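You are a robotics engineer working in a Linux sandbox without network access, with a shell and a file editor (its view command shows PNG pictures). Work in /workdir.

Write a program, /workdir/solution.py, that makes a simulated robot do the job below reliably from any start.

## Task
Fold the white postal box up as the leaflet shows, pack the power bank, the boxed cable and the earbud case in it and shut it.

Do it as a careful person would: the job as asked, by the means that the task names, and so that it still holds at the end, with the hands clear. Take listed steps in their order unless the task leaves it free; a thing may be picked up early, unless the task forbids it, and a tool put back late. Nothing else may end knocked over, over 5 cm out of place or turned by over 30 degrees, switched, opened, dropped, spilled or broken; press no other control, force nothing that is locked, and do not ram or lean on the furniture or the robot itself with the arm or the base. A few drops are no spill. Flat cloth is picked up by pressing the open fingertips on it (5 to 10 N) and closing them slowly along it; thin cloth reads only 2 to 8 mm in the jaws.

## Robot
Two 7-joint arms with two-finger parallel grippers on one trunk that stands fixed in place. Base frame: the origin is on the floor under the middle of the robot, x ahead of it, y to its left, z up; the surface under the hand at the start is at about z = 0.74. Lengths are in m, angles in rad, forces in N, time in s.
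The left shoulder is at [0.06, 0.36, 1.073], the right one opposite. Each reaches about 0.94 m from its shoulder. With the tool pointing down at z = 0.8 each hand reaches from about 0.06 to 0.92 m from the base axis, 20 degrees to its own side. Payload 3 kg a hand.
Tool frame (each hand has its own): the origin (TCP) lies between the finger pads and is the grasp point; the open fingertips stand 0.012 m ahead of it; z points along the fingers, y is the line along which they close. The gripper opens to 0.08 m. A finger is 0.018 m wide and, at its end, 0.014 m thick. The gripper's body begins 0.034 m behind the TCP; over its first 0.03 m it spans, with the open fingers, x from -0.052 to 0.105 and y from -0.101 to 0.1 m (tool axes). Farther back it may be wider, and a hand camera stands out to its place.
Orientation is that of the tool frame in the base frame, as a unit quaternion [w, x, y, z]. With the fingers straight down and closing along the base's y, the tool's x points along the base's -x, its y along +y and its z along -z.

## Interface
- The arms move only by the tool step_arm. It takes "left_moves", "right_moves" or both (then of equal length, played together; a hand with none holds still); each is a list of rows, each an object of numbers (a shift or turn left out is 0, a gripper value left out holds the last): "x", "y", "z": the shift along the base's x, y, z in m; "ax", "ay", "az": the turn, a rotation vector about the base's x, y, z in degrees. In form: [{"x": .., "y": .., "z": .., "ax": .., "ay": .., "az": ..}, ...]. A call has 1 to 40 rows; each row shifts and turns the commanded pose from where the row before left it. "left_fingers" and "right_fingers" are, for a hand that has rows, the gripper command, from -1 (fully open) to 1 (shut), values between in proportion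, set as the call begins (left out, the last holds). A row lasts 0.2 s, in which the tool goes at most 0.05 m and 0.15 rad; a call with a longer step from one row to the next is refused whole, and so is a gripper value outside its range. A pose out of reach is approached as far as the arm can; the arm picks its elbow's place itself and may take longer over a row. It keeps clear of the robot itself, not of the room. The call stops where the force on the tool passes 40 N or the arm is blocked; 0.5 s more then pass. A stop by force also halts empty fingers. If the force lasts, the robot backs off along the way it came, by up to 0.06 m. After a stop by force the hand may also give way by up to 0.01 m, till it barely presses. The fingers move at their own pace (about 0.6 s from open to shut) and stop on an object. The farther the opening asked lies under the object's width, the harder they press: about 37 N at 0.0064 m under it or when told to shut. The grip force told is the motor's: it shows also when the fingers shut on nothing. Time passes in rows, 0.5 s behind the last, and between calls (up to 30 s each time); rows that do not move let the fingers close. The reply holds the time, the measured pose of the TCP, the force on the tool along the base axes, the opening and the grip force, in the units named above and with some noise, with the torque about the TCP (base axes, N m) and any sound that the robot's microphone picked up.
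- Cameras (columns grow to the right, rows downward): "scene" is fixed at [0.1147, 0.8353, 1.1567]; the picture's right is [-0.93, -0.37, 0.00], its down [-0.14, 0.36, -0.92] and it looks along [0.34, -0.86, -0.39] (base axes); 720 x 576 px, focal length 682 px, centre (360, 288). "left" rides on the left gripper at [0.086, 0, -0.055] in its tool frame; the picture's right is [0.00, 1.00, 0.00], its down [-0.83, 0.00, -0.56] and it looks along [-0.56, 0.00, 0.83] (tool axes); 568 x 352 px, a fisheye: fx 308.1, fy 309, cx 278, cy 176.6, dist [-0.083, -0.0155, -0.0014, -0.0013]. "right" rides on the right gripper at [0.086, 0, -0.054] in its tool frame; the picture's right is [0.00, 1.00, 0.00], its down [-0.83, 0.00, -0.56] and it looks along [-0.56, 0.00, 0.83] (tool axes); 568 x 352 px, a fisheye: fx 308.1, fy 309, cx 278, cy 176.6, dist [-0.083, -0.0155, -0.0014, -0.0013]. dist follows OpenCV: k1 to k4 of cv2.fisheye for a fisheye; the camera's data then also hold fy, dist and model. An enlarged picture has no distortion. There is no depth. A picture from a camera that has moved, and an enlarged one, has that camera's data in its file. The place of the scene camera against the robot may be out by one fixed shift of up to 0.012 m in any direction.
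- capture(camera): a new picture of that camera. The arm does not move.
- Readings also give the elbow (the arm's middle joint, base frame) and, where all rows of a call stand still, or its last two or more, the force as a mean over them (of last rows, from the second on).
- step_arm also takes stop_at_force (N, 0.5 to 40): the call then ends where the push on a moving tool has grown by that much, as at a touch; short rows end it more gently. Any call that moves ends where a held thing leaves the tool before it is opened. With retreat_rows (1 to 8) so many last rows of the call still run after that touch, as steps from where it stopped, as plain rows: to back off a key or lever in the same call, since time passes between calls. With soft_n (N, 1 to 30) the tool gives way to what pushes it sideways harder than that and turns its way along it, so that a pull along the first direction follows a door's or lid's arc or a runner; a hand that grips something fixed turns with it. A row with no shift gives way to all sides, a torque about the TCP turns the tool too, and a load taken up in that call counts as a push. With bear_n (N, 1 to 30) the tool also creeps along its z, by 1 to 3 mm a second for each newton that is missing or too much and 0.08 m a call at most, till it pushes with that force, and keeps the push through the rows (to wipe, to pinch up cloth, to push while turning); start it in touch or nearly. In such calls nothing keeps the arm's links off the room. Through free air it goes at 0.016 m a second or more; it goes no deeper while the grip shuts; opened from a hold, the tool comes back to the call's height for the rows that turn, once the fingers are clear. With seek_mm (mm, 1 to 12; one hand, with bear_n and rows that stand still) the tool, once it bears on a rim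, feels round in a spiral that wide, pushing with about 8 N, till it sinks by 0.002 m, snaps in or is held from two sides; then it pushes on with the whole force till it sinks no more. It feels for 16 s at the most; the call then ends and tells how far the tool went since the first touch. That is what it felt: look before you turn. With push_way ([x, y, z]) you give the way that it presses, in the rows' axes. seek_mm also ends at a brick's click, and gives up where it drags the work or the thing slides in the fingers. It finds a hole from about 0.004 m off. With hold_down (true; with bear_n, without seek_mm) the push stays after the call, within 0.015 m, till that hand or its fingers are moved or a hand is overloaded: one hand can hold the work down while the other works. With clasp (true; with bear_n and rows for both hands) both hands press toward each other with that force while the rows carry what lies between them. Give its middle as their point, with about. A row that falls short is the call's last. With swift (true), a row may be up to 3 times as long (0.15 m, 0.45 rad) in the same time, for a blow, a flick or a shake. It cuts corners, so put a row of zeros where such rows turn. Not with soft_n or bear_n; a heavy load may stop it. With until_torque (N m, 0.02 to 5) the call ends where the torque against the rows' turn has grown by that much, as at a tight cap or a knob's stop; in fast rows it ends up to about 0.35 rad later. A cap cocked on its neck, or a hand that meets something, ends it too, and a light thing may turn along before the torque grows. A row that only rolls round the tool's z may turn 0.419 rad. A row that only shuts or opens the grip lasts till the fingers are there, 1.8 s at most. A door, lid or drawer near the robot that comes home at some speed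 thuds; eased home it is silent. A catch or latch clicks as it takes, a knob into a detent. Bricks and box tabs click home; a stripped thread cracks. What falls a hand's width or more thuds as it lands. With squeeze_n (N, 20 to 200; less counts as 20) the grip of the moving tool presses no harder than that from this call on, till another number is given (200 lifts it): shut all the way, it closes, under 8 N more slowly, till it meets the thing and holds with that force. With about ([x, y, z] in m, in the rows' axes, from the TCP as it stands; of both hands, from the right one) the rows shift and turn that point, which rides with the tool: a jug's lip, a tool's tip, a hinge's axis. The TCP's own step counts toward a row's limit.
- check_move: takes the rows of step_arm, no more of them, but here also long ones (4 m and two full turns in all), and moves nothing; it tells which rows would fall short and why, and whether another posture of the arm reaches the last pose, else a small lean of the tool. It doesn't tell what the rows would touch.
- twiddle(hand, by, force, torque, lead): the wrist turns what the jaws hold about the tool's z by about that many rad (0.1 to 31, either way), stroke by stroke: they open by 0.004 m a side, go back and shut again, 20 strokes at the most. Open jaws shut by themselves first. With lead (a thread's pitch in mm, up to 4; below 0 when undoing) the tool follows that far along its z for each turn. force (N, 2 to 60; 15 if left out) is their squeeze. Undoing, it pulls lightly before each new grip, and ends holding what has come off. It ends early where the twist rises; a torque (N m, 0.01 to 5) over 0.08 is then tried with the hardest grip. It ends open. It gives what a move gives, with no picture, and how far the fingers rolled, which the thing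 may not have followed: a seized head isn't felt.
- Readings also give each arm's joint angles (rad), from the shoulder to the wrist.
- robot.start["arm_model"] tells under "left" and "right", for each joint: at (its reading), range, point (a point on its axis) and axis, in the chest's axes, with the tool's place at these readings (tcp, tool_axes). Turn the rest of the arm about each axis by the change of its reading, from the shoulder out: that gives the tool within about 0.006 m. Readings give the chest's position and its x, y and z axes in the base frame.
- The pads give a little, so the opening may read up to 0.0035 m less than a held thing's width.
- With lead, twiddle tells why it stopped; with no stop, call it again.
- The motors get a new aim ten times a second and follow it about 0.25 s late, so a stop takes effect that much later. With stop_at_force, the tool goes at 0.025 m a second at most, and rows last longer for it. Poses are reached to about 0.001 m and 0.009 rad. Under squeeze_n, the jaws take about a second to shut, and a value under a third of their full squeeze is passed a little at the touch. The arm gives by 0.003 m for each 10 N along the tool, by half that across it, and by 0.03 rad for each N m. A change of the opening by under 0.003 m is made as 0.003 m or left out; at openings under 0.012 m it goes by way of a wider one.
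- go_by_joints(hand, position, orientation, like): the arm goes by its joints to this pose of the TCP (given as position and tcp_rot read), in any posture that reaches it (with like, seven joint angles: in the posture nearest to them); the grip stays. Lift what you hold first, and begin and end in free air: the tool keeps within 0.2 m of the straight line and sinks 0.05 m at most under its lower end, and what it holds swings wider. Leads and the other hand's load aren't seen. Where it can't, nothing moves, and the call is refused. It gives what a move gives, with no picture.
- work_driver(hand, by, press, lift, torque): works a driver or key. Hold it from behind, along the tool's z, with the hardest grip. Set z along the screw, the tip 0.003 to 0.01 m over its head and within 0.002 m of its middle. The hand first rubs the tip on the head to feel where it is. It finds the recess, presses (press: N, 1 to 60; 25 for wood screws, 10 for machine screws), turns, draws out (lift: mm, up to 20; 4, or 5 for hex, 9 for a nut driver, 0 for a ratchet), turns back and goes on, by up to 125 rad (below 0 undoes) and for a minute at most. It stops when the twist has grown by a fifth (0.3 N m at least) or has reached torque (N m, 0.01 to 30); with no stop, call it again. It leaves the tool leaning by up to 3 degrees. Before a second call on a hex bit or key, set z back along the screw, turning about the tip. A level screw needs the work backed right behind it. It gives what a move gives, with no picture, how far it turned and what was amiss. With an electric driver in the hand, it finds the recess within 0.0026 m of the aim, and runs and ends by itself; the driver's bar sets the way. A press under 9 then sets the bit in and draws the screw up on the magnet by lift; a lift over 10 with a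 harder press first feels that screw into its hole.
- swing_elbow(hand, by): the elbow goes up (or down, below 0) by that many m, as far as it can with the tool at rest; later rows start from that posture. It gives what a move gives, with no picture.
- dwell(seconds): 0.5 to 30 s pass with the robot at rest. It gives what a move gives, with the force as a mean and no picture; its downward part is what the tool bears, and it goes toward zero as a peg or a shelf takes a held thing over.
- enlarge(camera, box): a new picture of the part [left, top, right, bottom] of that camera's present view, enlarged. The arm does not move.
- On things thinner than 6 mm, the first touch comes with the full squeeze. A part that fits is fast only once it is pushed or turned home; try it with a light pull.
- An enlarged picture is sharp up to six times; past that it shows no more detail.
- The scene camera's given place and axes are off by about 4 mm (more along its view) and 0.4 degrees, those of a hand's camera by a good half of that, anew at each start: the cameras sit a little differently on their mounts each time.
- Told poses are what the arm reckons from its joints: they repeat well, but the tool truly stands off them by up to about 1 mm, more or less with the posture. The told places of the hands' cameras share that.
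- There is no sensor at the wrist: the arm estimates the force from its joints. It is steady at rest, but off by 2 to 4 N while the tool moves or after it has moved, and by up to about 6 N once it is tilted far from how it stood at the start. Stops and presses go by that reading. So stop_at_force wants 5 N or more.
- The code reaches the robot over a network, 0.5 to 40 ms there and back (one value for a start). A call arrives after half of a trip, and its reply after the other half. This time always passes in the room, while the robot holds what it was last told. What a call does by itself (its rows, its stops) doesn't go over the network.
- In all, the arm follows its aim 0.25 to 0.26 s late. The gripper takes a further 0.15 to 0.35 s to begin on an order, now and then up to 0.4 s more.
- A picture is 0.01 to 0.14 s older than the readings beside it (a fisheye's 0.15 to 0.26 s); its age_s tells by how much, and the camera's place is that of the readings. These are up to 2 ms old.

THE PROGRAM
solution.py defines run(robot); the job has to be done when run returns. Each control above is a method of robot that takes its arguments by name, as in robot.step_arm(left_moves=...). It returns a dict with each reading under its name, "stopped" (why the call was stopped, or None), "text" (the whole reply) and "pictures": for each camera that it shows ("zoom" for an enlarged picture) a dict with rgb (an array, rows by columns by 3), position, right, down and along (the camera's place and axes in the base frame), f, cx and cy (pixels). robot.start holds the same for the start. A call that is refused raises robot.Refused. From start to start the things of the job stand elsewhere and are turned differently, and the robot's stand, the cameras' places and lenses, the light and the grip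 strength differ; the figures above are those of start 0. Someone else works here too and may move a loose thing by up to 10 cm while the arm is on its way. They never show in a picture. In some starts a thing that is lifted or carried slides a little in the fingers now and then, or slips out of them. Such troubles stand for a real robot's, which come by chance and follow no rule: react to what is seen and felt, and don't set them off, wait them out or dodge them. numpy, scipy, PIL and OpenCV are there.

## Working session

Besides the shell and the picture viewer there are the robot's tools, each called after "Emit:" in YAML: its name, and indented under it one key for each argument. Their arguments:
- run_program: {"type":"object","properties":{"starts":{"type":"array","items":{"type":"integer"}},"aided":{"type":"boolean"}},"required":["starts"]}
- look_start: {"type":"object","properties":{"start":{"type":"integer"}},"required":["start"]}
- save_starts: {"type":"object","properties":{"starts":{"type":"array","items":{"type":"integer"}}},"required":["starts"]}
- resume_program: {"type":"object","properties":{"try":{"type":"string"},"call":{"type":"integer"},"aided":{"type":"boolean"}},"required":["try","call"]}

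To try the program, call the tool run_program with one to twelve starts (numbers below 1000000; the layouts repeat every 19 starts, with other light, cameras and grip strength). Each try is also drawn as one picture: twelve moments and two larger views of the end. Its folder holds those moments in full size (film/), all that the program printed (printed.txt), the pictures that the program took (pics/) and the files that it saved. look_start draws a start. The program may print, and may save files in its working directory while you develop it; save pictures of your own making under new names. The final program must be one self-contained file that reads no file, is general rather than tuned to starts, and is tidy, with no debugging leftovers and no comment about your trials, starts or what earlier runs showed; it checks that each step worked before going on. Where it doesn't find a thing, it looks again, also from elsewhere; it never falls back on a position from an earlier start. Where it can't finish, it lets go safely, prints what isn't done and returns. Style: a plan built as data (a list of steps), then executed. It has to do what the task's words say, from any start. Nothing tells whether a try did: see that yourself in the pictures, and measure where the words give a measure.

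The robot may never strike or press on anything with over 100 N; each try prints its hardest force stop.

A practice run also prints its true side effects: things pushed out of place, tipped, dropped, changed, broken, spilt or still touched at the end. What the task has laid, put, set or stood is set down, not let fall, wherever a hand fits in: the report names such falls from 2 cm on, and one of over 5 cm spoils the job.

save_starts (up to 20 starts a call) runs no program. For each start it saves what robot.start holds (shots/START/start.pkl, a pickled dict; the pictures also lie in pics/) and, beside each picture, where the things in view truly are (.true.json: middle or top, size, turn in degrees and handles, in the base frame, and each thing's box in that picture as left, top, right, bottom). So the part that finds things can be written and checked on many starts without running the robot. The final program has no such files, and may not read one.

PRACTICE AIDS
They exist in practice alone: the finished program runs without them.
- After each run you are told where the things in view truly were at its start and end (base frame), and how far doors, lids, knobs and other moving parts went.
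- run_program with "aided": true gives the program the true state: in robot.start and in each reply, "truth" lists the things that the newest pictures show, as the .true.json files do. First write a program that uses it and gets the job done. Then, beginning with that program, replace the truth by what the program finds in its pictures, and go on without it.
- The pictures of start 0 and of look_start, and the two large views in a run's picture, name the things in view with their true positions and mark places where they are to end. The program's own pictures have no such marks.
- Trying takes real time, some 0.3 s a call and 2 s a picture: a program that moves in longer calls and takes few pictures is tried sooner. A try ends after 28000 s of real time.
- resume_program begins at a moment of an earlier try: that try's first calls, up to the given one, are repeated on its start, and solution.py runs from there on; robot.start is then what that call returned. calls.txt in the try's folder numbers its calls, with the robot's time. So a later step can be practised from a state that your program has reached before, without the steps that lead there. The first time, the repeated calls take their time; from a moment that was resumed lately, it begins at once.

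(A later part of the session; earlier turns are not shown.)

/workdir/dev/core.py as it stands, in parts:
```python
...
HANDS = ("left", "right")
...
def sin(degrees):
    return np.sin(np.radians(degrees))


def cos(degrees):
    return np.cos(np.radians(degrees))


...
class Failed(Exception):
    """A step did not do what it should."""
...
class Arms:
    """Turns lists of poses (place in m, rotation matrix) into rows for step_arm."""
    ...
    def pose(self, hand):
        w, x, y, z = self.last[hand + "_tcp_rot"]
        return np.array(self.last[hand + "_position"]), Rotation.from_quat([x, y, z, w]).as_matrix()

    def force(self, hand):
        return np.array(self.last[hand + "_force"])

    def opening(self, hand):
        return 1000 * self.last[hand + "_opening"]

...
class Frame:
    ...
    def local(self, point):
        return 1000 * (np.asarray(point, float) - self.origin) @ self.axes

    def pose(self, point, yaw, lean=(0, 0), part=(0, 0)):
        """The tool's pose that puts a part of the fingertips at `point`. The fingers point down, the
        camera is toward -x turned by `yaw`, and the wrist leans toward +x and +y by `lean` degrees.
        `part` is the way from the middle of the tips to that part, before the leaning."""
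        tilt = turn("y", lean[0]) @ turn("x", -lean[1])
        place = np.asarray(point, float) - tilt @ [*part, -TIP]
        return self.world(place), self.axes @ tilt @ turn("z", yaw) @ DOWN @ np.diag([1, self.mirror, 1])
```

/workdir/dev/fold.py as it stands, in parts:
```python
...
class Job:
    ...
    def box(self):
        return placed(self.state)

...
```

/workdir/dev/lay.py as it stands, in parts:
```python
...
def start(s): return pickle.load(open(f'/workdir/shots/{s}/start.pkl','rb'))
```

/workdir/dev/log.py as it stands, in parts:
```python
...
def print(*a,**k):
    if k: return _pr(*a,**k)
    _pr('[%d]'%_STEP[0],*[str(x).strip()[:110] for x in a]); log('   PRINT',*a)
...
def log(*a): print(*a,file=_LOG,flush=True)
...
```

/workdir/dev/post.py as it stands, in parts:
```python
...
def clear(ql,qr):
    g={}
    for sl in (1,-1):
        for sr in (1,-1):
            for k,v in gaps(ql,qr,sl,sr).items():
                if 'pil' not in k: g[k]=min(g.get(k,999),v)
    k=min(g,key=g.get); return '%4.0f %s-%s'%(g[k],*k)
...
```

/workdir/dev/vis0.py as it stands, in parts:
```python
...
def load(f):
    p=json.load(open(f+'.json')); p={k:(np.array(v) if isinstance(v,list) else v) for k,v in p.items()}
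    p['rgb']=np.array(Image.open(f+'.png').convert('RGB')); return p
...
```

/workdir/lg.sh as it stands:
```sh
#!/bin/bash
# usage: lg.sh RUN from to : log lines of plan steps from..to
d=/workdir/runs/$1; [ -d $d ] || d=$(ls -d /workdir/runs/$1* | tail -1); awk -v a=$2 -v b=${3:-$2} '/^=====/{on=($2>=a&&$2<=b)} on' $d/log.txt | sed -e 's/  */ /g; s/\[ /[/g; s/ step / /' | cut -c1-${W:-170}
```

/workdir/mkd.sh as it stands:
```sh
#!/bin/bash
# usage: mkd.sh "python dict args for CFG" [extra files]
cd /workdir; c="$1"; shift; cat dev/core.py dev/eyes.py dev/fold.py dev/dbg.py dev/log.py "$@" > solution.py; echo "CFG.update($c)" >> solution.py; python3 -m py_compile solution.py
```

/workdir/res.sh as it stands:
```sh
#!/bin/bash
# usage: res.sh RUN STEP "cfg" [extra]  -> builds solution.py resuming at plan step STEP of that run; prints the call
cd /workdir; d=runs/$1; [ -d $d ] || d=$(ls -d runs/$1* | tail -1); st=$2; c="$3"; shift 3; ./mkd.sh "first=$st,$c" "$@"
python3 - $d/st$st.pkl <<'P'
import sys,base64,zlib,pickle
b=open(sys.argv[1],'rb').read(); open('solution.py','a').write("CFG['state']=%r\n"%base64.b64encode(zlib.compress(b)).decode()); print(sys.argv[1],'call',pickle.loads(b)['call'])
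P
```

```bash
cd /workdir; for r in 088_start6 089_start14 089_start3 089_start6; do echo "#### $r"; ./lg.sh $r 10 11 | head -48; done
```

```text
#### 088_start6
===== 10 raise the front wall call 243
244 t357 *W [-0.5 -158.5 83.5] F[-2 -1 2] o45 L [2.5 45.8 3.4] F[-2 4 28] o80 j6 0.3 0.9
245 t358 *W [-0.6 -156.8 4.2] F[-1 -1 1] o45 L [2.6 45.7 3.4] F[-2 4 28] o80 j6 0.1 0.9
246 t364 *W [-0.7 -71.9 98. ] F[-1 -5 0] o45 L [2.6 45.6 3.4] F[-1 3 28] o80 j6 0.1 0.9
247 t369 dwel L [2.3 45.5 3.6] F[-1 3 28] o80 j6 0.1 0.9
248 t371 *W [-0.8 -141.6 52.5] F[-2 0 2] o45 L [2.3 45.4 3.6] F[-1 3 28] o80 j6 0.1 0.9
249 t375 *W [-0.4 -126.2 171.1] F[-1 -1 0] o80 L [2.3 45.2 3.6] F[-1 2 27] o80 j6 0.9 0.9
 PRINT look 250 [-2.3 -5.2 0.2] fwall=38/36 fbear=-38/-28
 LOOK (250, 'left') [-2.3 -5.2 0.2] fwall=38/36 fbear=-38/-28 | x 0.4709 y 0.0621 yaw -178.73
 AGREE [146.5 33445. 256. ]
===== 11 roll the inner wall in call 251
252 t376 *L [2.8 50.8 80.2] F[-1 0 0] o80 j6 0.9 1.0
253 t377 *L [-0.1 61.3 80.2] F[0 -1 1] o80 j6 0.9 1.0
254 t378 *L [-0.3 61.4 14.1] F[-1 -1 2] o80 j6 0.9 0.9
255 t380 *L [-0.1 61.7 3.6] F[-2 5 18] o80 j6 0.9 0.9
256 t381 *L [-0.2 61.5 3.6] F[-2 4 22] o80 j6 0.9 0.9
257 t382 *L [-0.1 61.6 3.6] F[1 -1 23] o80 j6 0.9 0.9
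258 t383 *L [-0.1 61.6 3.5] F[-2 0 28] o80 j6 0.9 0.9
 PRINT look 259 [-3. -5.8 -0.2] fbear=-38/-28
 LOOK (259, 'left') [-3. -5.8 -0.2] fbear=-38/-28 | x 0.4695 y 0.0620 yaw -179.11
 AGREE [163.2 34950. 261. ]
261 t387 *W [-0.7 -194.7 82.6] F[-2 -2 2] o36 L [1.8 61.5 3.5] F[-3 0 29] o80 j6 0.3 0.9
262 t388 *W [0.1 -175.2 23.8] F[0 -1 1] o36 L [1.8 61.5 3.5] F[-2 0 28] o80 j6 0.1 0.9
263 t393 *W [-0.1 -91.5 68.3] F[0 -4 -1] o35 L [2. 61.6 3.5] F[-2 0 28] o80 j6 0.1 0.9
264 t396 *W [0. -64.4 56.6] F[-1 -7 1] o35 L [2. 61.8 3.5] F[-1 1 29] o80 j6 0.0 0.9
265 t397 *W [0.4 -69.6 51.5] F[-1 0 13] o37 L [2. 61.8 3.5] F[-1 1 28] o80 j6 0.0 0.9
266 t398 *W [0.4 -67. 44.9] F[-2 1 9] o34 L [2. 61.8 3.5] F[-1 0 28] o80 j6 0.0 0.9
267 t400 *W [0.4 -65.1 33. ] F[0 -1 7] o33 L [2. 61.8 3.5] F[-1 0 29] o80 j6 0.0 0.9
268 t401 W [0.4 -65.1 32.6] F[1 -1 7] o33 *L [1.4 64.5 79.9] F[2 -3 -1] o80 j6 0.0 1.0
269 t402 W [0.3 -65.2 32.7] F[1 -1 6] o33 *L [0.8 188.5 79.6] F[-1 -2 1] o80 j6 0.0 0.9
270 t404 *W [0.3 -63.8 22.6] F[-1 1 7] o30 j6 0.2 0.9
271 t406 *W [0.4 -64.9 15.3] F[-1 -3 6] o30 j6 0.5 0.9
272 t407 *W [0.2 -69.6 14.9] F[-1 -1 5] o26 j6 0.4 0.9
273 t408 *W [0.9 -73.3 15.5] F[0 0 3] o22 j6 0.4 0.9
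274 t410 *W [0.6 -74.9 15.7] F[-2 -2 2] o11 j6 0.4 0.9
275 t411 *W [0.1 -74.2 14.5] F[-2 -1 4] o9 j6 0.3 0.9
276 t413 *W [1.2 -73.8 9.7] F[-6 -4 23] o10 click, click j6 0.3 0.9
 PRINT heard click, click
277 t415 *W [0.9 -73.7 9.5] F[-1 -1 -1] o40 j6 0.3 0.9
278 t419 *W [0.2 -126.7 170.7] F[-2 1 -1] o80 j6 0.6 0.9
 LOOK (279, 'left') [0.4 0.3 0. ] fbear=-38/-28 | x 0.4724 y 0.0614 yaw -179.26
 AGREE [409.1 37160. 54. ]
#### 089_start14
===== 10 raise the front wall call 314
315 t455 L [4.3 45.9 3.5] F[0 7 28] o80 *W [1.8 -158.7 84.5] F[0 0 0] o45 j6 0.7 1.3
316 t457 L [4.5 45.7 3.4] F[0 6 28] o80 *W [2. -156. 4.7] F[1 -1 2] o45 j6 0.7 1.3
317 t463 L [4.5 45.3 3.4] F[0 5 28] o80 *W [1.9 -71. 99.1] F[2 -5 2] o45 j6 0.7 1.5
318 t467 dwel L [4.4 45.2 3.4] F[0 5 28] o80 j6 0.7 1.5
319 t469 L [4.6 44.9 3.6] F[0 5 28] o80 *W [1.2 -141. 52.8] F[0 0 2] o45 j6 0.7 1.5
320 t473 L [4.6 44.7 3.6] F[1 4 26] o80 *W [2. -126.4 171.5] F[0 0 0] o80 j6 0.7 1.4
 LOOK (321, 'right') [-0.2 0.8 0.1] fwall=30/32 fbear=-38/-22 | x 0.5128 y -0.0574 yaw 1.62
 AGREE [197. 33908. 44.]
===== 11 roll the inner wall in call 322
323 t475 *L [-0.1 46.6 79.6] F[0 1 0] o80 j6 0.7 1.4
324 t476 *L [0.5 63. 80. ] F[-1 0 2] o80 j6 0.7 1.4
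325 t477 *L [0.7 62.8 14.1] F[-1 0 1] o80 j6 0.6 1.4
326 t479 *L [0.3 63.2 3.6] F[-4 5 18] o80 j6 0.6 1.4
327 t480 *L [0.4 63.1 3.5] F[-4 4 22] o80 j6 0.6 1.4
328 t481 *L [0.4 63.2 3.5] F[-1 0 25] o80 j6 0.6 1.4
329 t482 *L [0.4 63.2 3.5] F[-1 0 25] o80 j6 0.6 1.4
 LOOK (330, 'right') [-0.5 1.2 -0.3] fbear=-38/-22 | x 0.5119 y -0.0567 yaw 1.41
 AGREE [218.2 35954. 37. ]
332 t485 L [1. 62.4 3.5] F[-2 3 26] o80 *W [1.2 -194.4 84.4] F[1 0 1] o36 j6 0.6 1.6
333 t487 L [1. 62.4 3.5] F[-2 3 26] o80 *W [1.4 -174.5 25.8] F[0 -1 2] o36 j6 0.6 1.5
334 t492 L [1.2 62.4 3.7] F[-2 3 26] o80 *W [1.1 -91. 69.5] F[1 -2 1] o36 j6 0.6 1.5
335 t495 L [1.1 62.5 3.5] F[-2 3 26] o80 *W [0.9 -63.1 58.8] F[2 -9 3] o36 j6 0.6 1.4
336 t496 L [1.1 62.5 3.5] F[-1 2 25] o80 *W [1.1 -67.9 52.8] F[2 1 8] o37 j6 0.6 1.4
337 t497 L [1.1 62.5 3.5] F[-1 2 25] o80 *W [0.9 -66.8 45.8] F[0 -3 8] o33 j6 0.6 1.4
338 t500 L [1.1 62.5 3.5] F[-2 3 26] o80 *W [1.2 -64.5 34.3] F[1 -4 5] o32 j6 0.6 1.3
339 t501 *L [-0.4 64.9 79.7] F[-2 1 0] o80 j6 0.7 1.3
340 t502 *L [-0.4 190.3 80.1] F[-1 0 0] o80 j6 0.6 1.3
341 t504 *W [1.2 -64.1 23.4] F[1 -1 4] o30 j6 0.6 1.2
342 t507 *W [1.2 -63.9 16. ] F[1 -2 1] o29 j6 0.6 1.2
343 t508 *W [0.7 -69.7 14.8] F[0 -2 1] o26 j6 0.6 1.2
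344 t510 *W [0.6 -72.9 15.1] F[3 0 0] o24 j6 0.6 1.2
345 t511 *W [1.1 -75.1 16.2] F[1 0 1] o19 j6 0.6 1.2
346 t513 *W [1. -73.3 13.6] F[2 0 0] o9 j6 0.6 1.2
347 t515 *W [1.3 -73.5 6. ] F[-2 -1 12] o9 j6 0.6 1.2
348 t517 *W [1.3 -73.7 5.9] F[1 -1 1] o40 j6 0.6 1.2
 PRINT the tabs haven't clicked home
349 t518 *L [-0.3 190. 80.1] F[0 0 0] o80 j6 0.6 1.2
350 t519 *W [1.4 -73.7 6.1] F[1 -1 2] o47 j6 0.6 1.2
351 t521 *W [1.1 -74.2 76. ] F[2 0 1] o47 j6 0.6 1.2
352 t522 *L [5.2 326.1 169.1] F[0 1 1] o80 j6 0.7 1.2
353 t523 go_b *L [6.3 326.6 169.8] F[-2 0 1] o80 j6 0.9 1.2
354 t524 *W [-5.4 -128.7 166.6] F[2 0 0] o80 j6 0.9 1.3
355 t528 go_b *W [-4.2 -128.6 169.2] F[1 -1 1] o80 j6 0.9 0.9
356 t529 *L [6.1 327.2 350.5] F[-1 0 0] o80 *W [-4.8 -128.8 350.8] F[2 -1 -1] o80 j6 1.3 1.3
357 t532 *L [-34.5 307.6 390.3] F[-1 1 0] o80 *W [-46.9 -192.4 389.8] F[1 -1 2] o80 j6 1.3 1.3
360 t534 *L [-95.7 308.9 390.2] F[-2 1 1] o80 *W [-107.4 -190.1 390.2] F[3 -1 0] o80 j6 1.7 1.7
 ITEM earbud case [-3.3 1.1] 0 doubt 2.0
#### 089_start3
===== 10 raise the front wall call 210
211 t305 L [2.6 45.1 3.7] F[-2 7 28] o80 *W [-0.9 -158.4 84.8] F[-1 0 0] o45 j6 0.8 0.8
212 t307 L [2.6 44.9 3.7] F[-2 7 28] o80 *W [-0.7 -156.4 5.5] F[0 0 0] o45 j6 0.8 0.7
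213 t313 L [2.9 44.6 3.7] F[-2 6 28] o80 *W [-1.1 -72.1 99.3] F[-1 -4 0] o45 j6 0.8 0.6
214 t318 dwel L [2.9 44.5 3.7] F[-2 6 28] o80 j6 0.8 0.6
215 t320 L [2.9 44.4 3.8] F[-1 6 27] o80 *W [-0.3 -141.4 53.7] F[-3 -1 1] o45 j6 0.8 0.6
216 t324 L [2.9 44.2 3.8] F[-1 6 28] o80 *W [-0.4 -125.7 172.4] F[0 0 0] o80 j6 0.8 1.2
 LOOK (217, 'right') [-0.4 1.8 -0.2] fwall=33/34 fbear=-38/-13 nbear=-38/-30 | x 0.6602 y -0.0520 yaw 1.53
 AGREE [205.4 33919. 44. ]
===== 11 roll the inner wall in call 218
219 t325 *L [-2.7 42.6 79.8] F[-1 0 0] o80 j6 0.9 1.2
220 t326 *L [-1. 61.6 79.8] F[0 0 1] o80 j6 0.8 1.2
221 t327 *L [-0.5 61.3 14.4] F[-1 2 0] o80 j6 0.8 1.2
222 t329 *L [0.2 61.8 3.9] F[-6 2 13] o80 j6 0.7 1.2
223 t330 *L [0.3 61.7 3.8] F[-5 4 20] o80 j6 0.7 1.2
224 t331 *L [0.3 61.6 3.8] F[-3 2 23] o80 j6 0.7 1.2
225 t332 *L [0.4 61.6 3.8] F[-3 3 25] o80 j6 0.7 1.2
 LOOK (226, 'right') [-0.4 1.5 -0.2] fbear=-38/-13 nbear=-38/-30 | x 0.6592 y -0.0528 yaw 1.58
 AGREE [219.6 36535. 39. ]
228 t335 L [1.5 62.1 3.8] F[-3 2 25] o80 *W [-1.6 -194.4 83.5] F[-2 -1 -1] o36 j6 0.7 0.7
229 t337 L [1.6 62. 3.8] F[-3 3 25] o80 *W [-0.8 -174.4 25.4] F[-2 0 -1] o36 j6 0.7 0.6
230 t342 L [1.7 62.1 4. ] F[-3 2 24] o80 *W [-0.8 -91.2 69.3] F[-2 -3 -1] o36 j6 0.7 0.6
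231 t344 L [1.7 62. 3.8] F[-2 2 24] o80 *W [-0.9 -63.7 58.5] F[-1 -6 2] o36 j6 0.7 0.5
232 t346 L [1.7 62. 3.8] F[-2 2 24] o80 *W [-1. -68.2 53.1] F[-1 1 6] o37 j6 0.7 0.5
233 t347 L [1.7 62. 3.8] F[-2 2 24] o80 *W [-0.9 -66.3 45.9] F[-4 -2 7] o34 j6 0.7 0.5
234 t348 L [1.7 62. 3.8] F[-2 2 24] o80 *W [-0.9 -65.2 34.4] F[-1 -1 6] o33 j6 0.7 0.5
235 t349 *L [-2.5 63. 80.8] F[0 -1 0] o80 j6 0.8 0.5
236 t351 *L [-1.8 187.8 80.8] F[0 1 1] o80 j6 0.7 0.5
237 t353 *W [-0.2 -63.6 24.3] F[0 1 6] o29 j6 0.7 0.7
238 t355 *W [1. -65. 18.8] F[1 -2 9] o29 j6 0.7 0.9
239 t357 *W [-0.1 -68.9 17. ] F[0 2 5] o24 j6 0.7 0.9
240 t358 *W [0.3 -72.8 16.5] F[0 0 5] o19 j6 0.7 0.9
241 t359 *W [-0.3 -75.3 16.6] F[-1 0 3] o11 j6 0.7 0.9
242 t361 *W [0. -73.9 14.8] F[0 1 4] o9 j6 0.7 0.7
243 t363 *W [0.7 -73.7 12.5] F[-6 -3 26] o9 j6 0.7 0.7
244 t365 *W [0.4 -74.1 12.3] F[-1 0 0] o40 j6 0.7 0.7
 PRINT the tabs haven't clicked home
245 t366 *L [-1.9 189.1 81. ] F[-1 1 0] o80 j6 0.7 0.7
246 t367 *W [0.4 -74.1 12.5] F[-1 0 1] o47 j6 0.7 0.7
247 t369 *W [-0.2 -74.7 69.4] F[-1 0 -1] o47 j6 0.7 0.8
248 t371 *L [3.7 322.7 170.1] F[-2 -2 0] o80 j6 0.8 0.8
249 t371 go_b *L [4.6 322.6 170.3] F[-2 2 -1] o80 j6 0.9 0.8
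250 t372 *W [-9.3 -131.6 158.8] F[0 1 0] o80 j6 0.9 0.9
251 t375 go_b *W [-7.1 -132.2 170.1] F[-1 0 -1] o80 j6 0.9 0.9
252 t377 *L [4.4 322.9 349.3] F[-1 0 0] o80 *W [-7.4 -132.5 350.1] F[-1 -1 -1] o80 j6 1.2 1.2
253 t380 *L [-181.1 308.4 388.6] F[-1 2 0] o80 *W [-195.6 -191. 389.9] F[0 -1 -1] o80 j6 1.4 1.4
256 t381 *L [-240.4 309.8 388.9] F[-1 1 -1] o80 *W [-255.2 -190.3 388.8] F[-1 -1 -1] o80 j6 1.8 1.7
 ITEM earbud case [-5.4 5. ] -0 doubt 3.7
#### 089_start6
===== 10 raise the front wall call 246
247 t364 *W [-0.6 -157.5 83.2] F[-1 -1 -1] o45 L [2. 46. 3.5] F[-2 6 32] o80 j6 0.3 0.9
248 t366 *W [-1. -156.2 4.5] F[0 0 0] o45 L [2.1 45.9 3.7] F[-2 5 31] o80 j6 0.1 0.9
249 t371 *W [-0.2 -71.7 98.9] F[-2 -5 0] o45 L [2.2 45.9 3.7] F[-1 4 30] o80 j6 0.1 0.9
250 t376 dwel L [2.2 45.8 3.7] F[-1 4 30] o80 j6 0.1 0.9
251 t378 *W [-0.2 -141. 52.7] F[-1 -1 2] o45 L [2.2 45.8 3.7] F[-1 4 30] o80 j6 0.1 0.9
252 t382 *W [-0.6 -125.7 171.3] F[1 -1 -1] o80 L [2.2 45.7 3.7] F[-1 4 30] o80 j6 0.9 0.9
 LOOK (253, 'left') [-1.8 -2.8 0.2] fwall=37/36 fbear=-38/-28 | x 0.4709 y 0.0575 yaw -178.82
 AGREE [153.4 33764. 233. ]
===== 11 roll the inner wall in call 254
255 t384 *L [2.5 48.5 80.5] F[-1 -1 0] o80 j6 0.9 1.0
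256 t384 *L [0.3 61.6 80.7] F[-3 0 1] o80 j6 0.9 1.0
257 t386 *L [0.2 61.1 14.7] F[0 0 0] o80 j6 0.9 0.9
258 t387 *L [0.8 61.1 3.8] F[-1 3 14] o80 j6 0.9 0.9
259 t388 *L [0.8 61. 3.7] F[0 0 20] o80 j6 0.9 0.9
260 t389 *L [0.8 61. 3.7] F[0 1 25] o80 j6 0.9 0.9
 LOOK (261, 'left') [-2. -3. -0.3] fbear=-38/-28 | x 0.4704 y 0.0572 yaw -179.10
 AGREE [191.6 35539. 182. ]
263 t393 *W [-0.8 -193.9 83.1] F[0 -1 1] o36 L [1.7 60.6 3.7] F[-1 1 26] o80 j6 0.3 0.9
264 t394 *W [0. -173.6 24.5] F[-1 0 1] o36 L [1.8 60.7 3.7] F[0 1 25] o80 j6 0.1 0.9
265 t399 *W [0.2 -90.5 68.6] F[-1 -3 -1] o36 L [1.8 60.5 3.7] F[0 1 25] o80 j6 0.1 0.9
266 t402 *W [0.2 -62.9 57.3] F[-1 -5 3] o36 L [1.9 60.7 3.6] F[0 2 25] o80 j6 0.0 0.9
267 t403 *W [0.3 -68.4 51.7] F[0 0 10] o37 L [1.9 60.7 3.6] F[0 1 25] o80 j6 0.0 0.9
268 t404 *W [0.3 -66.5 45.2] F[1 1 9] o34 L [1.9 60.7 3.6] F[0 2 25] o80 j6 0.0 0.9
269 t406 *W [0.2 -64.3 33.5] F[2 0 9] o32 L [1.9 60.7 3.6] F[0 1 26] o80 j6 0.0 0.9
270 t406 *L [1.3 61.2 4. ] F[0 -1 -2] o80 stopped in row 2 (right hand): the force on the tool passed its limit at 40 N (the readings are from after the stop); the comman
 PRINT the arm stopped: stopped in row 2 (right hand): the force on the tool passed its limit at 40 N (the readings are from after the stop); the commanded pose is now th
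271 t408 *W [-0. -63.5 36.1] F[1 -3 4] o38 j6 0.0 0.9
272 t409 *W [-0. -64.3 80.3] F[-2 -2 -1] o38 j6 0.1 0.9
273 t410 *L [1.5 61.1 4.1] F[1 -1 -3] o80 j6 0.1 0.9
274 t412 *L [1.4 60.9 79.8] F[-2 -1 -1] o80 j6 0.1 0.9
275 t414 *L [-0.9 326.7 170.3] F[0 0 1] o80 j6 0.1 1.1
276 t415 go_b *L [-0.4 327.1 170.2] F[0 0 1] o80 j6 0.1 1.1
277 t416 *W [6.8 -123.1 169.6] F[-2 -2 0] o80 j6 0.4 1.1
278 t418 go_b *W [6.6 -127.8 169.9] F[-1 0 0] o80 j6 0.9 1.1
279 t420 *W [6.6 -128.2 349.4] F[0 -1 -2] o80 *L [-0.7 327.4 350.8] F[0 1 0] o80 j6 1.3 1.5
280 t423 *W [2.2 -192.8 388.9] F[0 0 -2] o80 *L [-5.2 306.3 389.5] F[-1 1 0] o80 j6 1.3 1.4
283 t424 *W [-56.7 -193.5 389.4] F[0 -1 0] o80 *L [-64.6 305.5 389.6] F[0 1 4] o80 j6 1.7 1.7
 ITEM earbud case [-5.1 8.9] 0 doubt 4.6
 ITEM earbud case [-1.5 1.3] 0 doubt 2.0
 ITEM earbud case [-4.3 7.6] -2 doubt 4.8
 ITEM earbud case [-2.8 -0.5] 0 doubt 2.6
 ITEM power bank [2.4 1.2] 0 doubt 4.1
 ITEM power bank [7.7 -4.3] 6 doubt 16.0
 ITEM power bank [1.9 -0.2] 0 doubt 3.6
 ITEM power bank [5.1 -7.3] 0 doubt 14.4
 ITEM boxed cable [-1.9 0.7] -1 doubt 2.8
 LOOK (285, 'right') [0.8 0.4 -0.4] fwall=52/51 wtop=0/44 iwall=60/12 | x 0.4737 y 0.0336 yaw -179.59
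```

View /workdir/start0/pics/000_scene.png

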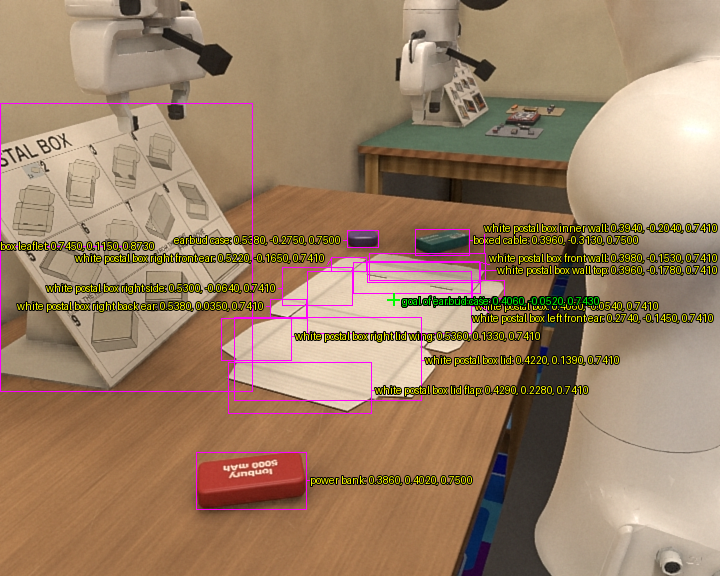

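```bash
cd /workdir; cat > dev/x3.py <<'E'

def angles(j,tag=''):
    T={}
    for cam in ('scene',j.box.lid_hand,j.box.front_hand):
        T.update({t['name'][17:]:t for t in j.robot.r.capture(camera=cam)['truth']})
        if all(k in T for k in ('front wall','wall top','inner wall','')): break
    g=lambda k:T[k]['now'] if k in T else np.nan
    w,l,f=g('front wall'),g('wall top'),g('inner wall'); a=j.arms; h=j.box.front_hand
    y0=j.box.local(T['front wall']['pivot'])[1] if 'front wall' in T else np.nan
    o=np.array([y0-45*cos(w)-6.9*cos(w+l),1.4+45*sin(w)+6.9*sin(w+l)]); e=o+46.5*np.array([-cos(w+l+f),sin(w+l+f)])
    p,r=a.pose(h); ts=[j.box.local(p+r[:,2]*.012+s*r[:,1]*a.opening(h)/2000)[1:] for s in(1,-1)]; ts.sort(key=lambda t:t[0])
    _pr('%s w%.0f t%.0f i%.0f y0 %.1f'%(tag,w,l,f,y0),'c3',o.round(),'e',e.round(1),'out',ts[0].round(),'in',ts[1].round(),(a.force(h)@j.box.axes)[1:].round(),'ears %.0f %.0f'%(g('right front ear'),g('left front ear')))
_mv=Arms.move; TRACE=[]
def _move(a,*k,**kw):
    try: _mv(a,*k,**kw)
    finally:
        if TRACE and _SPY.job.box.front_hand in k[0]: angles(_SPY.job,str(_SPY.n))
Arms.move=_move
_s=Job.roll_front
def roll_front(j):
    TRACE.append(1)
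    try: _s(j)
    finally: TRACE.clear()
Job.roll_front=roll_front
TRIES=1
E
./res.sh 089_start14 11 "last=11" dev/x3.py
```

```text
runs/089_start14/st11.pkl call 322
```

Emit:
resume_program:
  try: "089_start14"
  call: 322
  aided: true

```text
start 14: the program ran to its end; ended at 517 s after 43 calls; force stops 1, the hardest at 48 N; side effects: none; picture: runs/090_start14/film.png
truly, at the start (base frame, m): white postal box middle [0.479, -0.002, 0.741], turned 21.0 degrees; power bank middle [0.619, 0.498, 0.75], turned -115.0 degrees; white postal box inside top [0.479, 0.0, 0.743], turned 21.0 degrees; boxed cable middle [0.415, -0.268, 0.75], turned -88.0 degrees; earbud case middle [0.592, -0.249, 0.75], turned -175.0 degrees; white postal box right lid wing middle [0.514, 0.223, 0.741], turned to 0.0 degrees (shut 90.0, open 0.0); white postal box right back ear middle [0.559, 0.136, 0.741], turned to 0.0 degrees (shut 90.0, open 0.0); white postal box inner wall middle [0.534, -0.142, 0.741], turned to -0.0 degrees (shut 90.0, open 0.0); box leaflet middle [0.866, 0.166, 0.873], turned -100.0 degrees; white postal box wall top middle [0.525, -0.118, 0.741], turned to -0.0 degrees (shut 90.0, open 0.0); white postal box right side middle [0.595, 0.044, 0.741], turned to 0.0 degrees (shut 90.0, open 0.0); white postal box front wall middle [0.515, -0.094, 0.741], turned to -0.0 degrees (shut 90.0, open 0.0); white postal box right front ear middle [0.632, -0.051, 0.741], turned to -0.0 degrees (shut 90.0, open 0.0); white postal box lid middle [0.409, 0.178, 0.741], turned to -0.0 degrees (shut 90.0, open 0.0); white postal box back wall middle [0.443, 0.091, 0.741], turned to -0.0 degrees (shut 90.0, open 0.0); white postal box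 lid flap middle [0.376, 0.262, 0.741], turned to 0.0 degrees (shut 90.0, open 0.0)
truly, at the end (base frame, m): white postal box middle [0.512, -0.053, 0.742], turned 2.0 degrees; power bank middle [0.619, 0.498, 0.75], turned -115.0 degrees; white postal box inside top [0.512, -0.051, 0.743], turned 2.0 degrees; boxed cable middle [0.383, -0.43, 0.75], turned -179.0 degrees; earbud case middle [0.656, -0.36, 0.75], turned -180.0 degrees; white postal box inner wall middle [0.515, -0.137, 0.792], turned to 77.0 degrees (shut 90.0, open 0.0); white postal box wall top middle [0.515, -0.157, 0.781], turned to 30.1 degrees (shut 90.0, open 0.0); white postal box front wall middle [0.515, -0.143, 0.759], turned to 52.3 degrees (shut 90.0, open 0.0); white postal box lid middle [0.507, 0.14, 0.742], turned to -0.1 degrees (shut 90.0, open 0.0); white postal box right front ear middle [0.588, -0.125, 0.764], turned to 88.4 degrees (shut 90.0, open 0.0); white postal box left front ear middle [0.441, -0.128, 0.764], turned to 89.2 degrees (shut 90.0, open 0.0); white postal box back wall middle [0.509, 0.046, 0.742], turned to 0.1 degrees (shut 90.0, open 0.0); white postal box lid flap middle [0.504, 0.23, 0.742], turned to 0.0 degrees (shut 90.0, open 0.0); white postal box right side middle [0.614, -0.05, 0.764], turned to 89.2 degrees (shut 90.0, open 0.0); white postal box left side middle [0.411, -0.056, 0.764], turned to 89.6 degrees (shut 90.0, open 0.0); white postal box left lid wing middle [0.392, 0.14, 0.742], turned to 0.1 degrees (shut 90.0, open 0.0)
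truly, parts that move: white postal box right lid wing turns from 90 (shut) to 0 (open) degrees: 0 at the start, 0 to 0.1 on the way, 0.1 at the end; white postal box right back ear turns from 90 (shut) to 0 (open) degrees: 0 at the start, -44.4 to 0 on the way, -22.3 at the end; white postal box inner wall turns from 90 (shut) to 0 (open) degrees: -0 at the start, -0.4 to 134.9 on the way, 77 at the end; white postal box wall top turns from 90 (shut) to 0 (open) degrees: -0 at the start, -0.4 to 58.3 on the way, 30.1 at the end; white postal box right side turns from 90 (shut) to 0 (open) degrees: 0 at the start, 0 to 150.5 on the way, 89.2 at the end; white postal box front wall turns from 90 (shut) to 0 (open) degrees: -0 at the start, -0 to 90.7 on the way, 52.3 at the end; white postal box right front ear turns from 90 (shut) to 0 (open) degrees: -0 at the start, -44.4 to 155.8 on the way, 88.4 at the end; white postal box lid turns from 90 (shut) to 0 (open) degrees: -0 at the start, -0.3 to 0.3 on the way, -0.1 at the end
331 w32 t1 i24 y0 -77.4 c3 [-121.   29.] e [-146.2   68.3] out [-210.   73.] in [-180.   94.] [-0.  2.] ears 91 90
332 w32 t1 i24 y0 -77.4 c3 [-121.   29.] e [-146.2   68.3] out [-190.   14.] in [-160.   35.] [-1.  1.] ears 91 90
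333 w84 t4 i30 y0 -77.4 c3 [-82.  53.] e [-60.3  94. ] out [-107.   59.] in [-77.  80.] [-4.  1.] ears 91 90
334 w91 t14 i49 y0 -77.4 c3 [-75.  53.] e [-33.6  74. ] out [-78.  48.] in [-49.  68.] [-7.  2.] ears 94 93
335 w86 t13 i64 y0 -77.4 c3 [-79.  53.] e [-34.5  66.2] out [-83.  41.] in [-53.  62.] [-0.  7.] ears 91 90
336 w86 t13 i82 y0 -77.4 c3 [-79.  53.] e [-32.5  52. ] out [-81.  36.] in [-53.  54.] [-1.  6.] ears 91 90
337 w91 t12 i105 y0 -77.4 c3 [-75.  53.] e [-34.2  31.5] out [-79.  26.] in [-50.  41.] [-3.  6.] ears 91 90
340 w90 t9 i131 y0 -76.4 c3 [-76.  53.] e [-46.   17.3] out [-78.  20.] in [-49.  24.] [0. 6.] ears 90 90
341 w90 t11 i135 y0 -74.4 c3 [-73.  53.] e [-47.1  14.3] out [-79.  19.] in [-49.  14.] [-1.  6.] ears 90 90
342 w91 t18 i134 y0 -79.4 c3 [-77.  53.] e [-55.5  11.6] out [-84.  16.] in [-58.  12.] [1. 0.] ears 90 90
343 w91 t29 i132 y0 -80.4 c3 [-77.  52.] e [-62.    8.2] out [-84.  16.] in [-63.  12.] [-1.  1.] ears 90 90
344 w91 t46 i127 y0 -79.4 c3 [-74.  51.] e [-68.3   5. ] out [-83.  16.] in [-69.  14.] [-1.  1.] ears 90 90
345 w91 t57 i123 y0 -77.4 c3 [-71.  50.] e [-71.    3.6] out [-78.  13.] in [-69.  13.] [0. 1.] ears 90 90
346 w91 t58 i121 y0 -77.4 c3 [-71.  50.] e [-70.9   3.5] out [-78.   5.] in [-69.   5.] [-2. 12.] ears 90 90
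347 w87 t43 i109 y0 -79.4 c3 [-77.  52.] e [-53.2  11.6] out [-94.   6.] in [-54.   6.] [-3.  4.] ears 89 89
[11] the tabs haven't clicked home

[11] NOT DONE
```

```bash
cd /workdir; W=260 ./lg.sh 089_start14 2 | head -40; grep -n "^270 " runs/089_start6/log.txt | cut -c1-700; grep -n "^270" runs/089_start6/calls.txt | cut -c1-400
```

```text
===== 2 lay the blank square call 51
52 t83 *L [128.1 241.4 169.9] F[-1 1 0] o80 j6 1.3 0.6
53 t84 go_b *L [127.2 241.8 170. ] F[-1 1 0] o80 j6 0.8 0.6
54 t86 *W [-37.8 -181.2 170.3] F[0 -2 1] o80 j6 0.9 0.7
55 t89 go_b *W [-37.6 -182.5 169.8] F[2 -1 2] o80 j6 0.9 0.9
56 t91 *W [0.1 -124.5 170.2] F[2 -3 0] o80 j6 0.9 0.9
 LOOK (57, 'right') [0.3 0.9 -0.3] | x 0.4793 y -0.0007 yaw 21.06
 AGREE [300.3 70699. 159. ]
59 t93 *L [0. 204.9 80.9] F[-1 2 0] o60 j6 0.0 0.9
60 t94 *L [0.7 205.1 14.2] F[-1 2 1] o60 j6 -0.0 0.9
61 t96 *L [0.3 205.3 5.6] F[-1 2 16] o60 j6 0.0 0.9
62 t97 L [0.3 205.3 5.6] F[-1 2 16] o60 *W [-0.1 -48.9 79.9] F[-1 -2 3] o60 j6 0.0 0.7
63 t98 L [0.3 205.3 5.6] F[-1 2 17] o60 *W [0.3 -49.1 14.1] F[-1 -1 1] o60 j6 0.0 0.6
64 t100 L [0.3 205.3 5.6] F[0 1 16] o60 *W [0. -49.4 5.8] F[-5 -4 18] o60 j6 0.0 0.6
65 t100 L [0.3 205.3 5.6] F[0 1 16] o60 *W [-0. -49.4 5.9] F[-3 -1 15] o60 j6 0.0 0.5
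66 t103 *L [20.6 186.4 5.7] F[-2 0 7] o60 *W [-3.1 -69.2 5.9] F[0 -3 3] o60 stopped in row 9 (left hand): the force on the tool passed its limit at 48 N (the readings are from after the stop); the commanded pose is now the measured one j6 -0.1 0.5
 PRINT the arm stopped: stopped in row 9 (left hand): the force on the tool passed its limit at 48 N (the readings are from after the stop); the commanded pose is now the measured one
67 t104 *L [20.4 186.7 5.8] F[-1 2 1] o67 j6 -0.1 0.5
68 t106 *L [21.8 187. 80.4] F[0 1 2] o67 j6 0.2 0.5
69 t107 *W [-3.3 -69.4 6. ] F[0 -2 1] o66 j6 0.2 0.5
70 t108 *W [-3.5 -68.9 79.9] F[0 -1 0] o66 j6 0.2 0.6
71 t110 *L [126.6 237.3 170.2] F[-1 2 1] o80 j6 0.6 0.6
72 t112 go_b *L [126.1 240.9 169.8] F[-2 2 1] o80 j6 0.8 0.6
73 t113 *W [-37. -178.8 170.4] F[0 -1 0] o79 j6 0.8 0.8
74 t114 go_b *W [-37.1 -182.5 170.2] F[1 -1 0] o79 j6 0.8 0.8
75 t116 *L [126. 241.5 349.8] F[-1 0 0] o80 *W [-37.8 -183.4 350. ] F[2 -3 1] o79 j6 1.3 1.3
76 t120 *L [81.2 238.2 389.7] F[-1 0 1] o80 *W [-98.7 -230.4 389.6] F[1 -1 0] o79 j6 1.3 1.3
79 t121 *L [25.3 259.6 389.2] F[-1 0 2] o80 *W [-154.6 -209. 389.8] F[2 -2 0] o79 j6 1.7 1.7
 ITEM earbud case [-3.1 2.4] 0 doubt 2.2
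 ITEM earbud case [-3.3 1. ] 0 doubt 2.6
 ITEM earbud case [-2.3 2.8] -1 doubt 3.6
 ITEM earbud case [-4.2 -0.8] -6 doubt 2.4
 ITEM power bank [-0.2 -2.2] 1 doubt 4.7
 ITEM power bank [-0.3 -2.5] 1 doubt 11.1
 ITEM power bank [-0.2 -1.9] 2 doubt 13.5
 LOOK (81, 'right') [-0.7 0. -0.1] | x 0.4859 y -0.0178 yaw 16.47
 AGREE [290.2 29460.2 61.8]
83 t125 *L [99.4 271.3 170.4] F[-1 0 2] o80 j6 1.2 1.7
84 t127 go_b *L [104.5 269.1 169.6] F[-2 2 -1] o80 j6 0.9 1.7
85 t129 *W [-29.1 -166.3 170.2] F[1 -1 0] o79 j6 0.9 1.2
285:270 t406 step *L [ 1.3 61.2  4. ] F[ 0 -1 -2] o80 stopped in row 2 (right hand): the force on the tool passed its limit at 40 N (the readings are from after the stop); the commanded pose is now the measured one  j6 0.0 0.9
270:270 406.5 s step_arm
```

```bash
cd /workdir; python3 - <<'E'
import re,glob
for d in sorted(glob.glob('runs/08[6-9]_*')):
    out={}; st=None
    for l in open(d+'/log.txt'):
        if l.startswith('====='): st=int(l.split()[1])
        m=re.search(r'j6 (\S+) (\S+)',l)
        if m:
            a=out.setdefault(st,[9,9]); a[0]=min(a[0],float(m[1])); a[1]=min(a[1],float(m[2]))
    print(d[5:],' '.join('%d:%.1f/%.1f'%(k,*v) for k,v in out.items() if min(v)<0.15))
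E
python3 - <<'E'
import pickle
s=pickle.load(open('/workdir/shots/7/start.pkl','rb'))
for j in s['arm_model']['left']['joints'] if 'joints' in s['arm_model']['left'] else [s['arm_model']['left']]: print(j)
E
```

```text
086_start1 
086_start14 
086_start6 
087_start1 4:0.3/-0.4 6:0.6/-0.0 8:0.6/0.1 9:0.6/0.0 10:0.7/0.1 11:0.6/0.1
087_start14 4:0.3/-0.1 6:0.6/0.1 8:0.6/0.1 9:0.7/0.1
087_start6 1:1.4/0.1
088_start1 1:1.4/0.1
088_start14 2:0.0/0.3 4:0.3/-0.0 6:0.7/0.0 8:0.6/0.1 9:0.6/0.1 17:-0.3/0.5 18:-0.1/0.5
088_start6 1:1.4/0.1 2:-0.0/0.7 4:-0.3/0.6 6:-0.3/0.9 8:0.0/0.9 9:-0.1/0.9 10:0.1/0.9 11:0.0/0.9 17:0.4/-0.3 18:0.4/-0.2 24:0.8/0.1
089_start1 1:1.4/-0.0 4:0.3/-0.3 6:0.6/-0.0 8:0.6/0.1 9:0.6/0.1
089_start14 1:1.4/0.0 2:-0.1/0.3 4:0.3/-0.1 6:0.7/0.0 8:0.6/0.1 9:0.7/0.1
089_start3 
089_start6 1:1.4/-0.0 2:-0.0/0.6 4:-0.3/0.6 6:-0.3/0.9 8:0.0/0.9 9:-0.1/0.9 10:0.1/0.9 11:0.0/0.9
089_start9 1:1.0/-0.0
{'at': [0.06772, -0.19775, 0.09215, 2.35497, 0.02251, 0.98367, 0.14643], 'range': [[-2.86234, 2.86234], [-1.72788, 1.72788], [-2.86234, 2.86234], [0.10472, 3.03687], [-2.86234, 2.86234], [-0.57596, 3.12414], [-3.64774, 2.07694]], 'point': [[0.06, 0.36, 0.0], [0.06, 0.36, 0.0], [-0.0019, 0.3642, 0.3098], [0.0779, 0.3512, 0.326], [0.4391, 0.2962, 0.182], [0.4391, 0.2962, 0.182], [0.5262, 0.2833, 0.075]], 'axis': [[0.0, 0.0, -1.0], [0.0677, 0.9977, 0.0], [0.196, -0.0133, -0.9805], [0.1575, 0.9873, 0.0181], [-0.8237, 0.1213, 0.5539], [0.1452, 0.9894, -0.0007], [0.0, 0.0007, 1.0]], 'slides': [False, False, False, False, False, False, False], 'tcp': [0.5262, 0.2832, -0.025], 'tool_axes': [[-1.0, -0.0008, 0.0], [-0.0008, 1.0, -0.0007], [0.0, -0.0007, -1.0]]}
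```

```bash
cd /workdir; cat > dev/x4.py <<'E'

_mv=Arms.move
def _move(a,goals,*k,**kw):
    if len(goals)==2 and len(list(goals.values())[0])>3:
        n=len(list(goals.values())[0])
        for i in range(1,n,3):
            try: _mv(a,{h:p[i:i+3] for h,p in goals.items()})
            finally:
                _pr(i,*[(a.force(h).round(),(1000*(a.pose(h)[0]-a.aim[h][0])).round(1)) for h in HANDS],np.round(a.last['left_joint angles'],2).tolist(),a.last['left_elbow'])
                a.robot.r.capture(camera='scene')
        raise Failed('stop')
    else: _mv(a,goals,*k,**kw)
Arms.move=_move
TRIES=1
E
./res.sh 089_start14 2 "last=2" dev/x4.py
```

```text
runs/089_start14/st2.pkl call 51
```

Emit:
resume_program:
  try: "089_start14"
  call: 51

```text
start 14: the program ran to its end; ended at 115 s after 30 calls; force stops 0; side effects: none; picture: runs/091_start14/film.png
truly, at the start (base frame, m): white postal box middle [0.479, -0.002, 0.741], turned 21.0 degrees; power bank middle [0.619, 0.498, 0.75], turned -115.0 degrees; white postal box inside top [0.479, 0.0, 0.743], turned 21.0 degrees; boxed cable middle [0.415, -0.268, 0.75], turned -88.0 degrees; earbud case middle [0.592, -0.249, 0.75], turned -175.0 degrees; white postal box right lid wing middle [0.514, 0.223, 0.741], turned to 0.0 degrees (shut 90.0, open 0.0); white postal box right back ear middle [0.559, 0.136, 0.741], turned to 0.0 degrees (shut 90.0, open 0.0); white postal box inner wall middle [0.534, -0.142, 0.741], turned to -0.0 degrees (shut 90.0, open 0.0); box leaflet middle [0.866, 0.166, 0.873], turned -100.0 degrees; white postal box wall top middle [0.525, -0.118, 0.741], turned to -0.0 degrees (shut 90.0, open 0.0); white postal box right side middle [0.595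, 0.044, 0.741], turned to 0.0 degrees (shut 90.0, open 0.0); white postal box front wall middle [0.515, -0.094, 0.741], turned to -0.0 degrees (shut 90.0, open 0.0); white postal box right front ear middle [0.632, -0.051, 0.741], turned to -0.0 degrees (shut 90.0, open 0.0); white postal box lid middle [0.409, 0.178, 0.741], turned to -0.0 degrees (shut 90.0, open 0.0); white postal box back wall middle [0.443, 0.091, 0.741], turned to -0.0 degrees (shut 90.0, open 0.0); white postal box lid flap middle [0.376, 0.262, 0.741], turned to 0.0 degrees (shut 90.0, open 0.0)
truly, at the end (base frame, m): white postal box middle [0.507, -0.055, 0.742], turned 5.0 degrees; power bank middle [0.619, 0.498, 0.75], turned -115.0 degrees; white postal box inside top [0.506, -0.053, 0.743], turned 5.0 degrees; boxed cable middle [0.383, -0.43, 0.75], turned -179.0 degrees; earbud case middle [0.656, -0.36, 0.75], turned -180.0 degrees; white postal box lid middle [0.49, 0.137, 0.741], turned to 0.0 degrees (shut 90.0, open 0.0); white postal box front wall middle [0.515, -0.154, 0.742], turned to 0.0 degrees (shut 90.0, open 0.0); white postal box wall top middle [0.517, -0.18, 0.742], turned to -0.0 degrees (shut 90.0, open 0.0); white postal box lid flap middle [0.482, 0.227, 0.742], turned to 0.1 degrees (shut 90.0, open 0.0); white postal box inner wall middle [0.519, -0.205, 0.742], turned to -0.0 degrees (shut 90.0, open 0.0); white postal box right lid wing middle [0.604, 0.15, 0.742], turned to 0.1 degrees (shut 90.0, open 0.0); white postal box back wall middle [0.498, 0.044, 0.741], turned to -0.0 degrees (shut 90.0, open 0.0); white postal box left front ear middle [0.392, -0.167, 0.742], turned to 0.0 degrees (shut 90.0, open 0.0); white postal box right front ear middle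 [0.639, -0.146, 0.742], turned to 0.0 degrees (shut 90.0, open 0.0); white postal box left lid wing middle [0.376, 0.131, 0.742], turned to 0.1 degrees (shut 90.0, open 0.0); white postal box left side middle [0.383, -0.066, 0.742], turned to 0.0 degrees (shut 90.0, open 0.0)
truly, parts that move: white postal box right lid wing turns from 90 (shut) to 0 (open) degrees: 0 at the start, 0 to 0.1 on the way, 0.1 at the end; white postal box right back ear turns from 90 (shut) to 0 (open) degrees: 0 at the start, 0 to 0 on the way, -0 at the end; white postal box inner wall turns from 90 (shut) to 0 (open) degrees: -0 at the start, -0 to -0 on the way, -0 at the end; white postal box wall top turns from 90 (shut) to 0 (open) degrees: -0 at the start, -0 to -0 on the way, -0 at the end; white postal box right side turns from 90 (shut) to 0 (open) degrees: 0 at the start, 0 to 0 on the way, 0 at the end; white postal box front wall turns from 90 (shut) to 0 (open) degrees: -0 at the start, -0 to -0 on the way, 0 at the end; white postal box right front ear turns from 90 (shut) to 0 (open) degrees: -0 at the start, -0 to -0 on the way, 0 at the end; white postal box lid turns from 90 (shut) to 0 (open) degrees: -0 at the start, -0 to -0 on the way, 0 at the end
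1 (array([-8.,  4., 15.]), array([-2.3,  1.6,  4.3])) (array([-0.,  2., 12.]), array([0.3, 1.9, 4.7])) [-0.35, 0.59, 0.4, 2.48, -1.78, -0.08, 0.51] [0.2939, 0.4119, 1.2939]
4 (array([-10.,   2.,  18.]), array([-2.5,  0.6,  4.5])) (array([ 2., -1., 11.]), array([0.9, 0.9, 4.7])) [-0.36, 0.58, 0.43, 2.55, -1.26, -0.08, -0.06] [0.293, 0.4098, 1.296]
7 (array([-9.,  5., 16.]), array([-1.5,  2. ,  4.4])) (array([ 2.,  2., 11.]), array([0.6, 1.7, 4.7])) [-0.51, 0.65, 0.59, 2.51, -1.16, 0.04, -0.24] [0.297, 0.4401, 1.2829]
10 (array([-7.,  6., 14.]), array([-0.5,  1.6,  4.5])) (array([ 1.,  3., 11.]), array([0.2, 1.2, 4.6])) [-0.59, 0.72, 0.69, 2.46, -1.1, 0.14, -0.39] [0.3019, 0.457, 1.2691]
13 (array([-6.,  5., 14.]), array([0.3, 1.5, 4.6])) (array([ 0.,  3., 11.]), array([0.3, 1.5, 4.7])) [-0.62, 0.78, 0.75, 2.4, -1.04, 0.22, -0.51] [0.3081, 0.4669, 1.2557]
16 (array([-7.,  6., 14.]), array([0.1, 1.7, 4.5])) (array([ 0.,  2., 13.]), array([0.2, 1.4, 4.6])) [-0.63, 0.83, 0.8, 2.33, -1.01, 0.3, -0.61] [0.3148, 0.473, 1.243]
[2] stop

[2] NOT DONE
```

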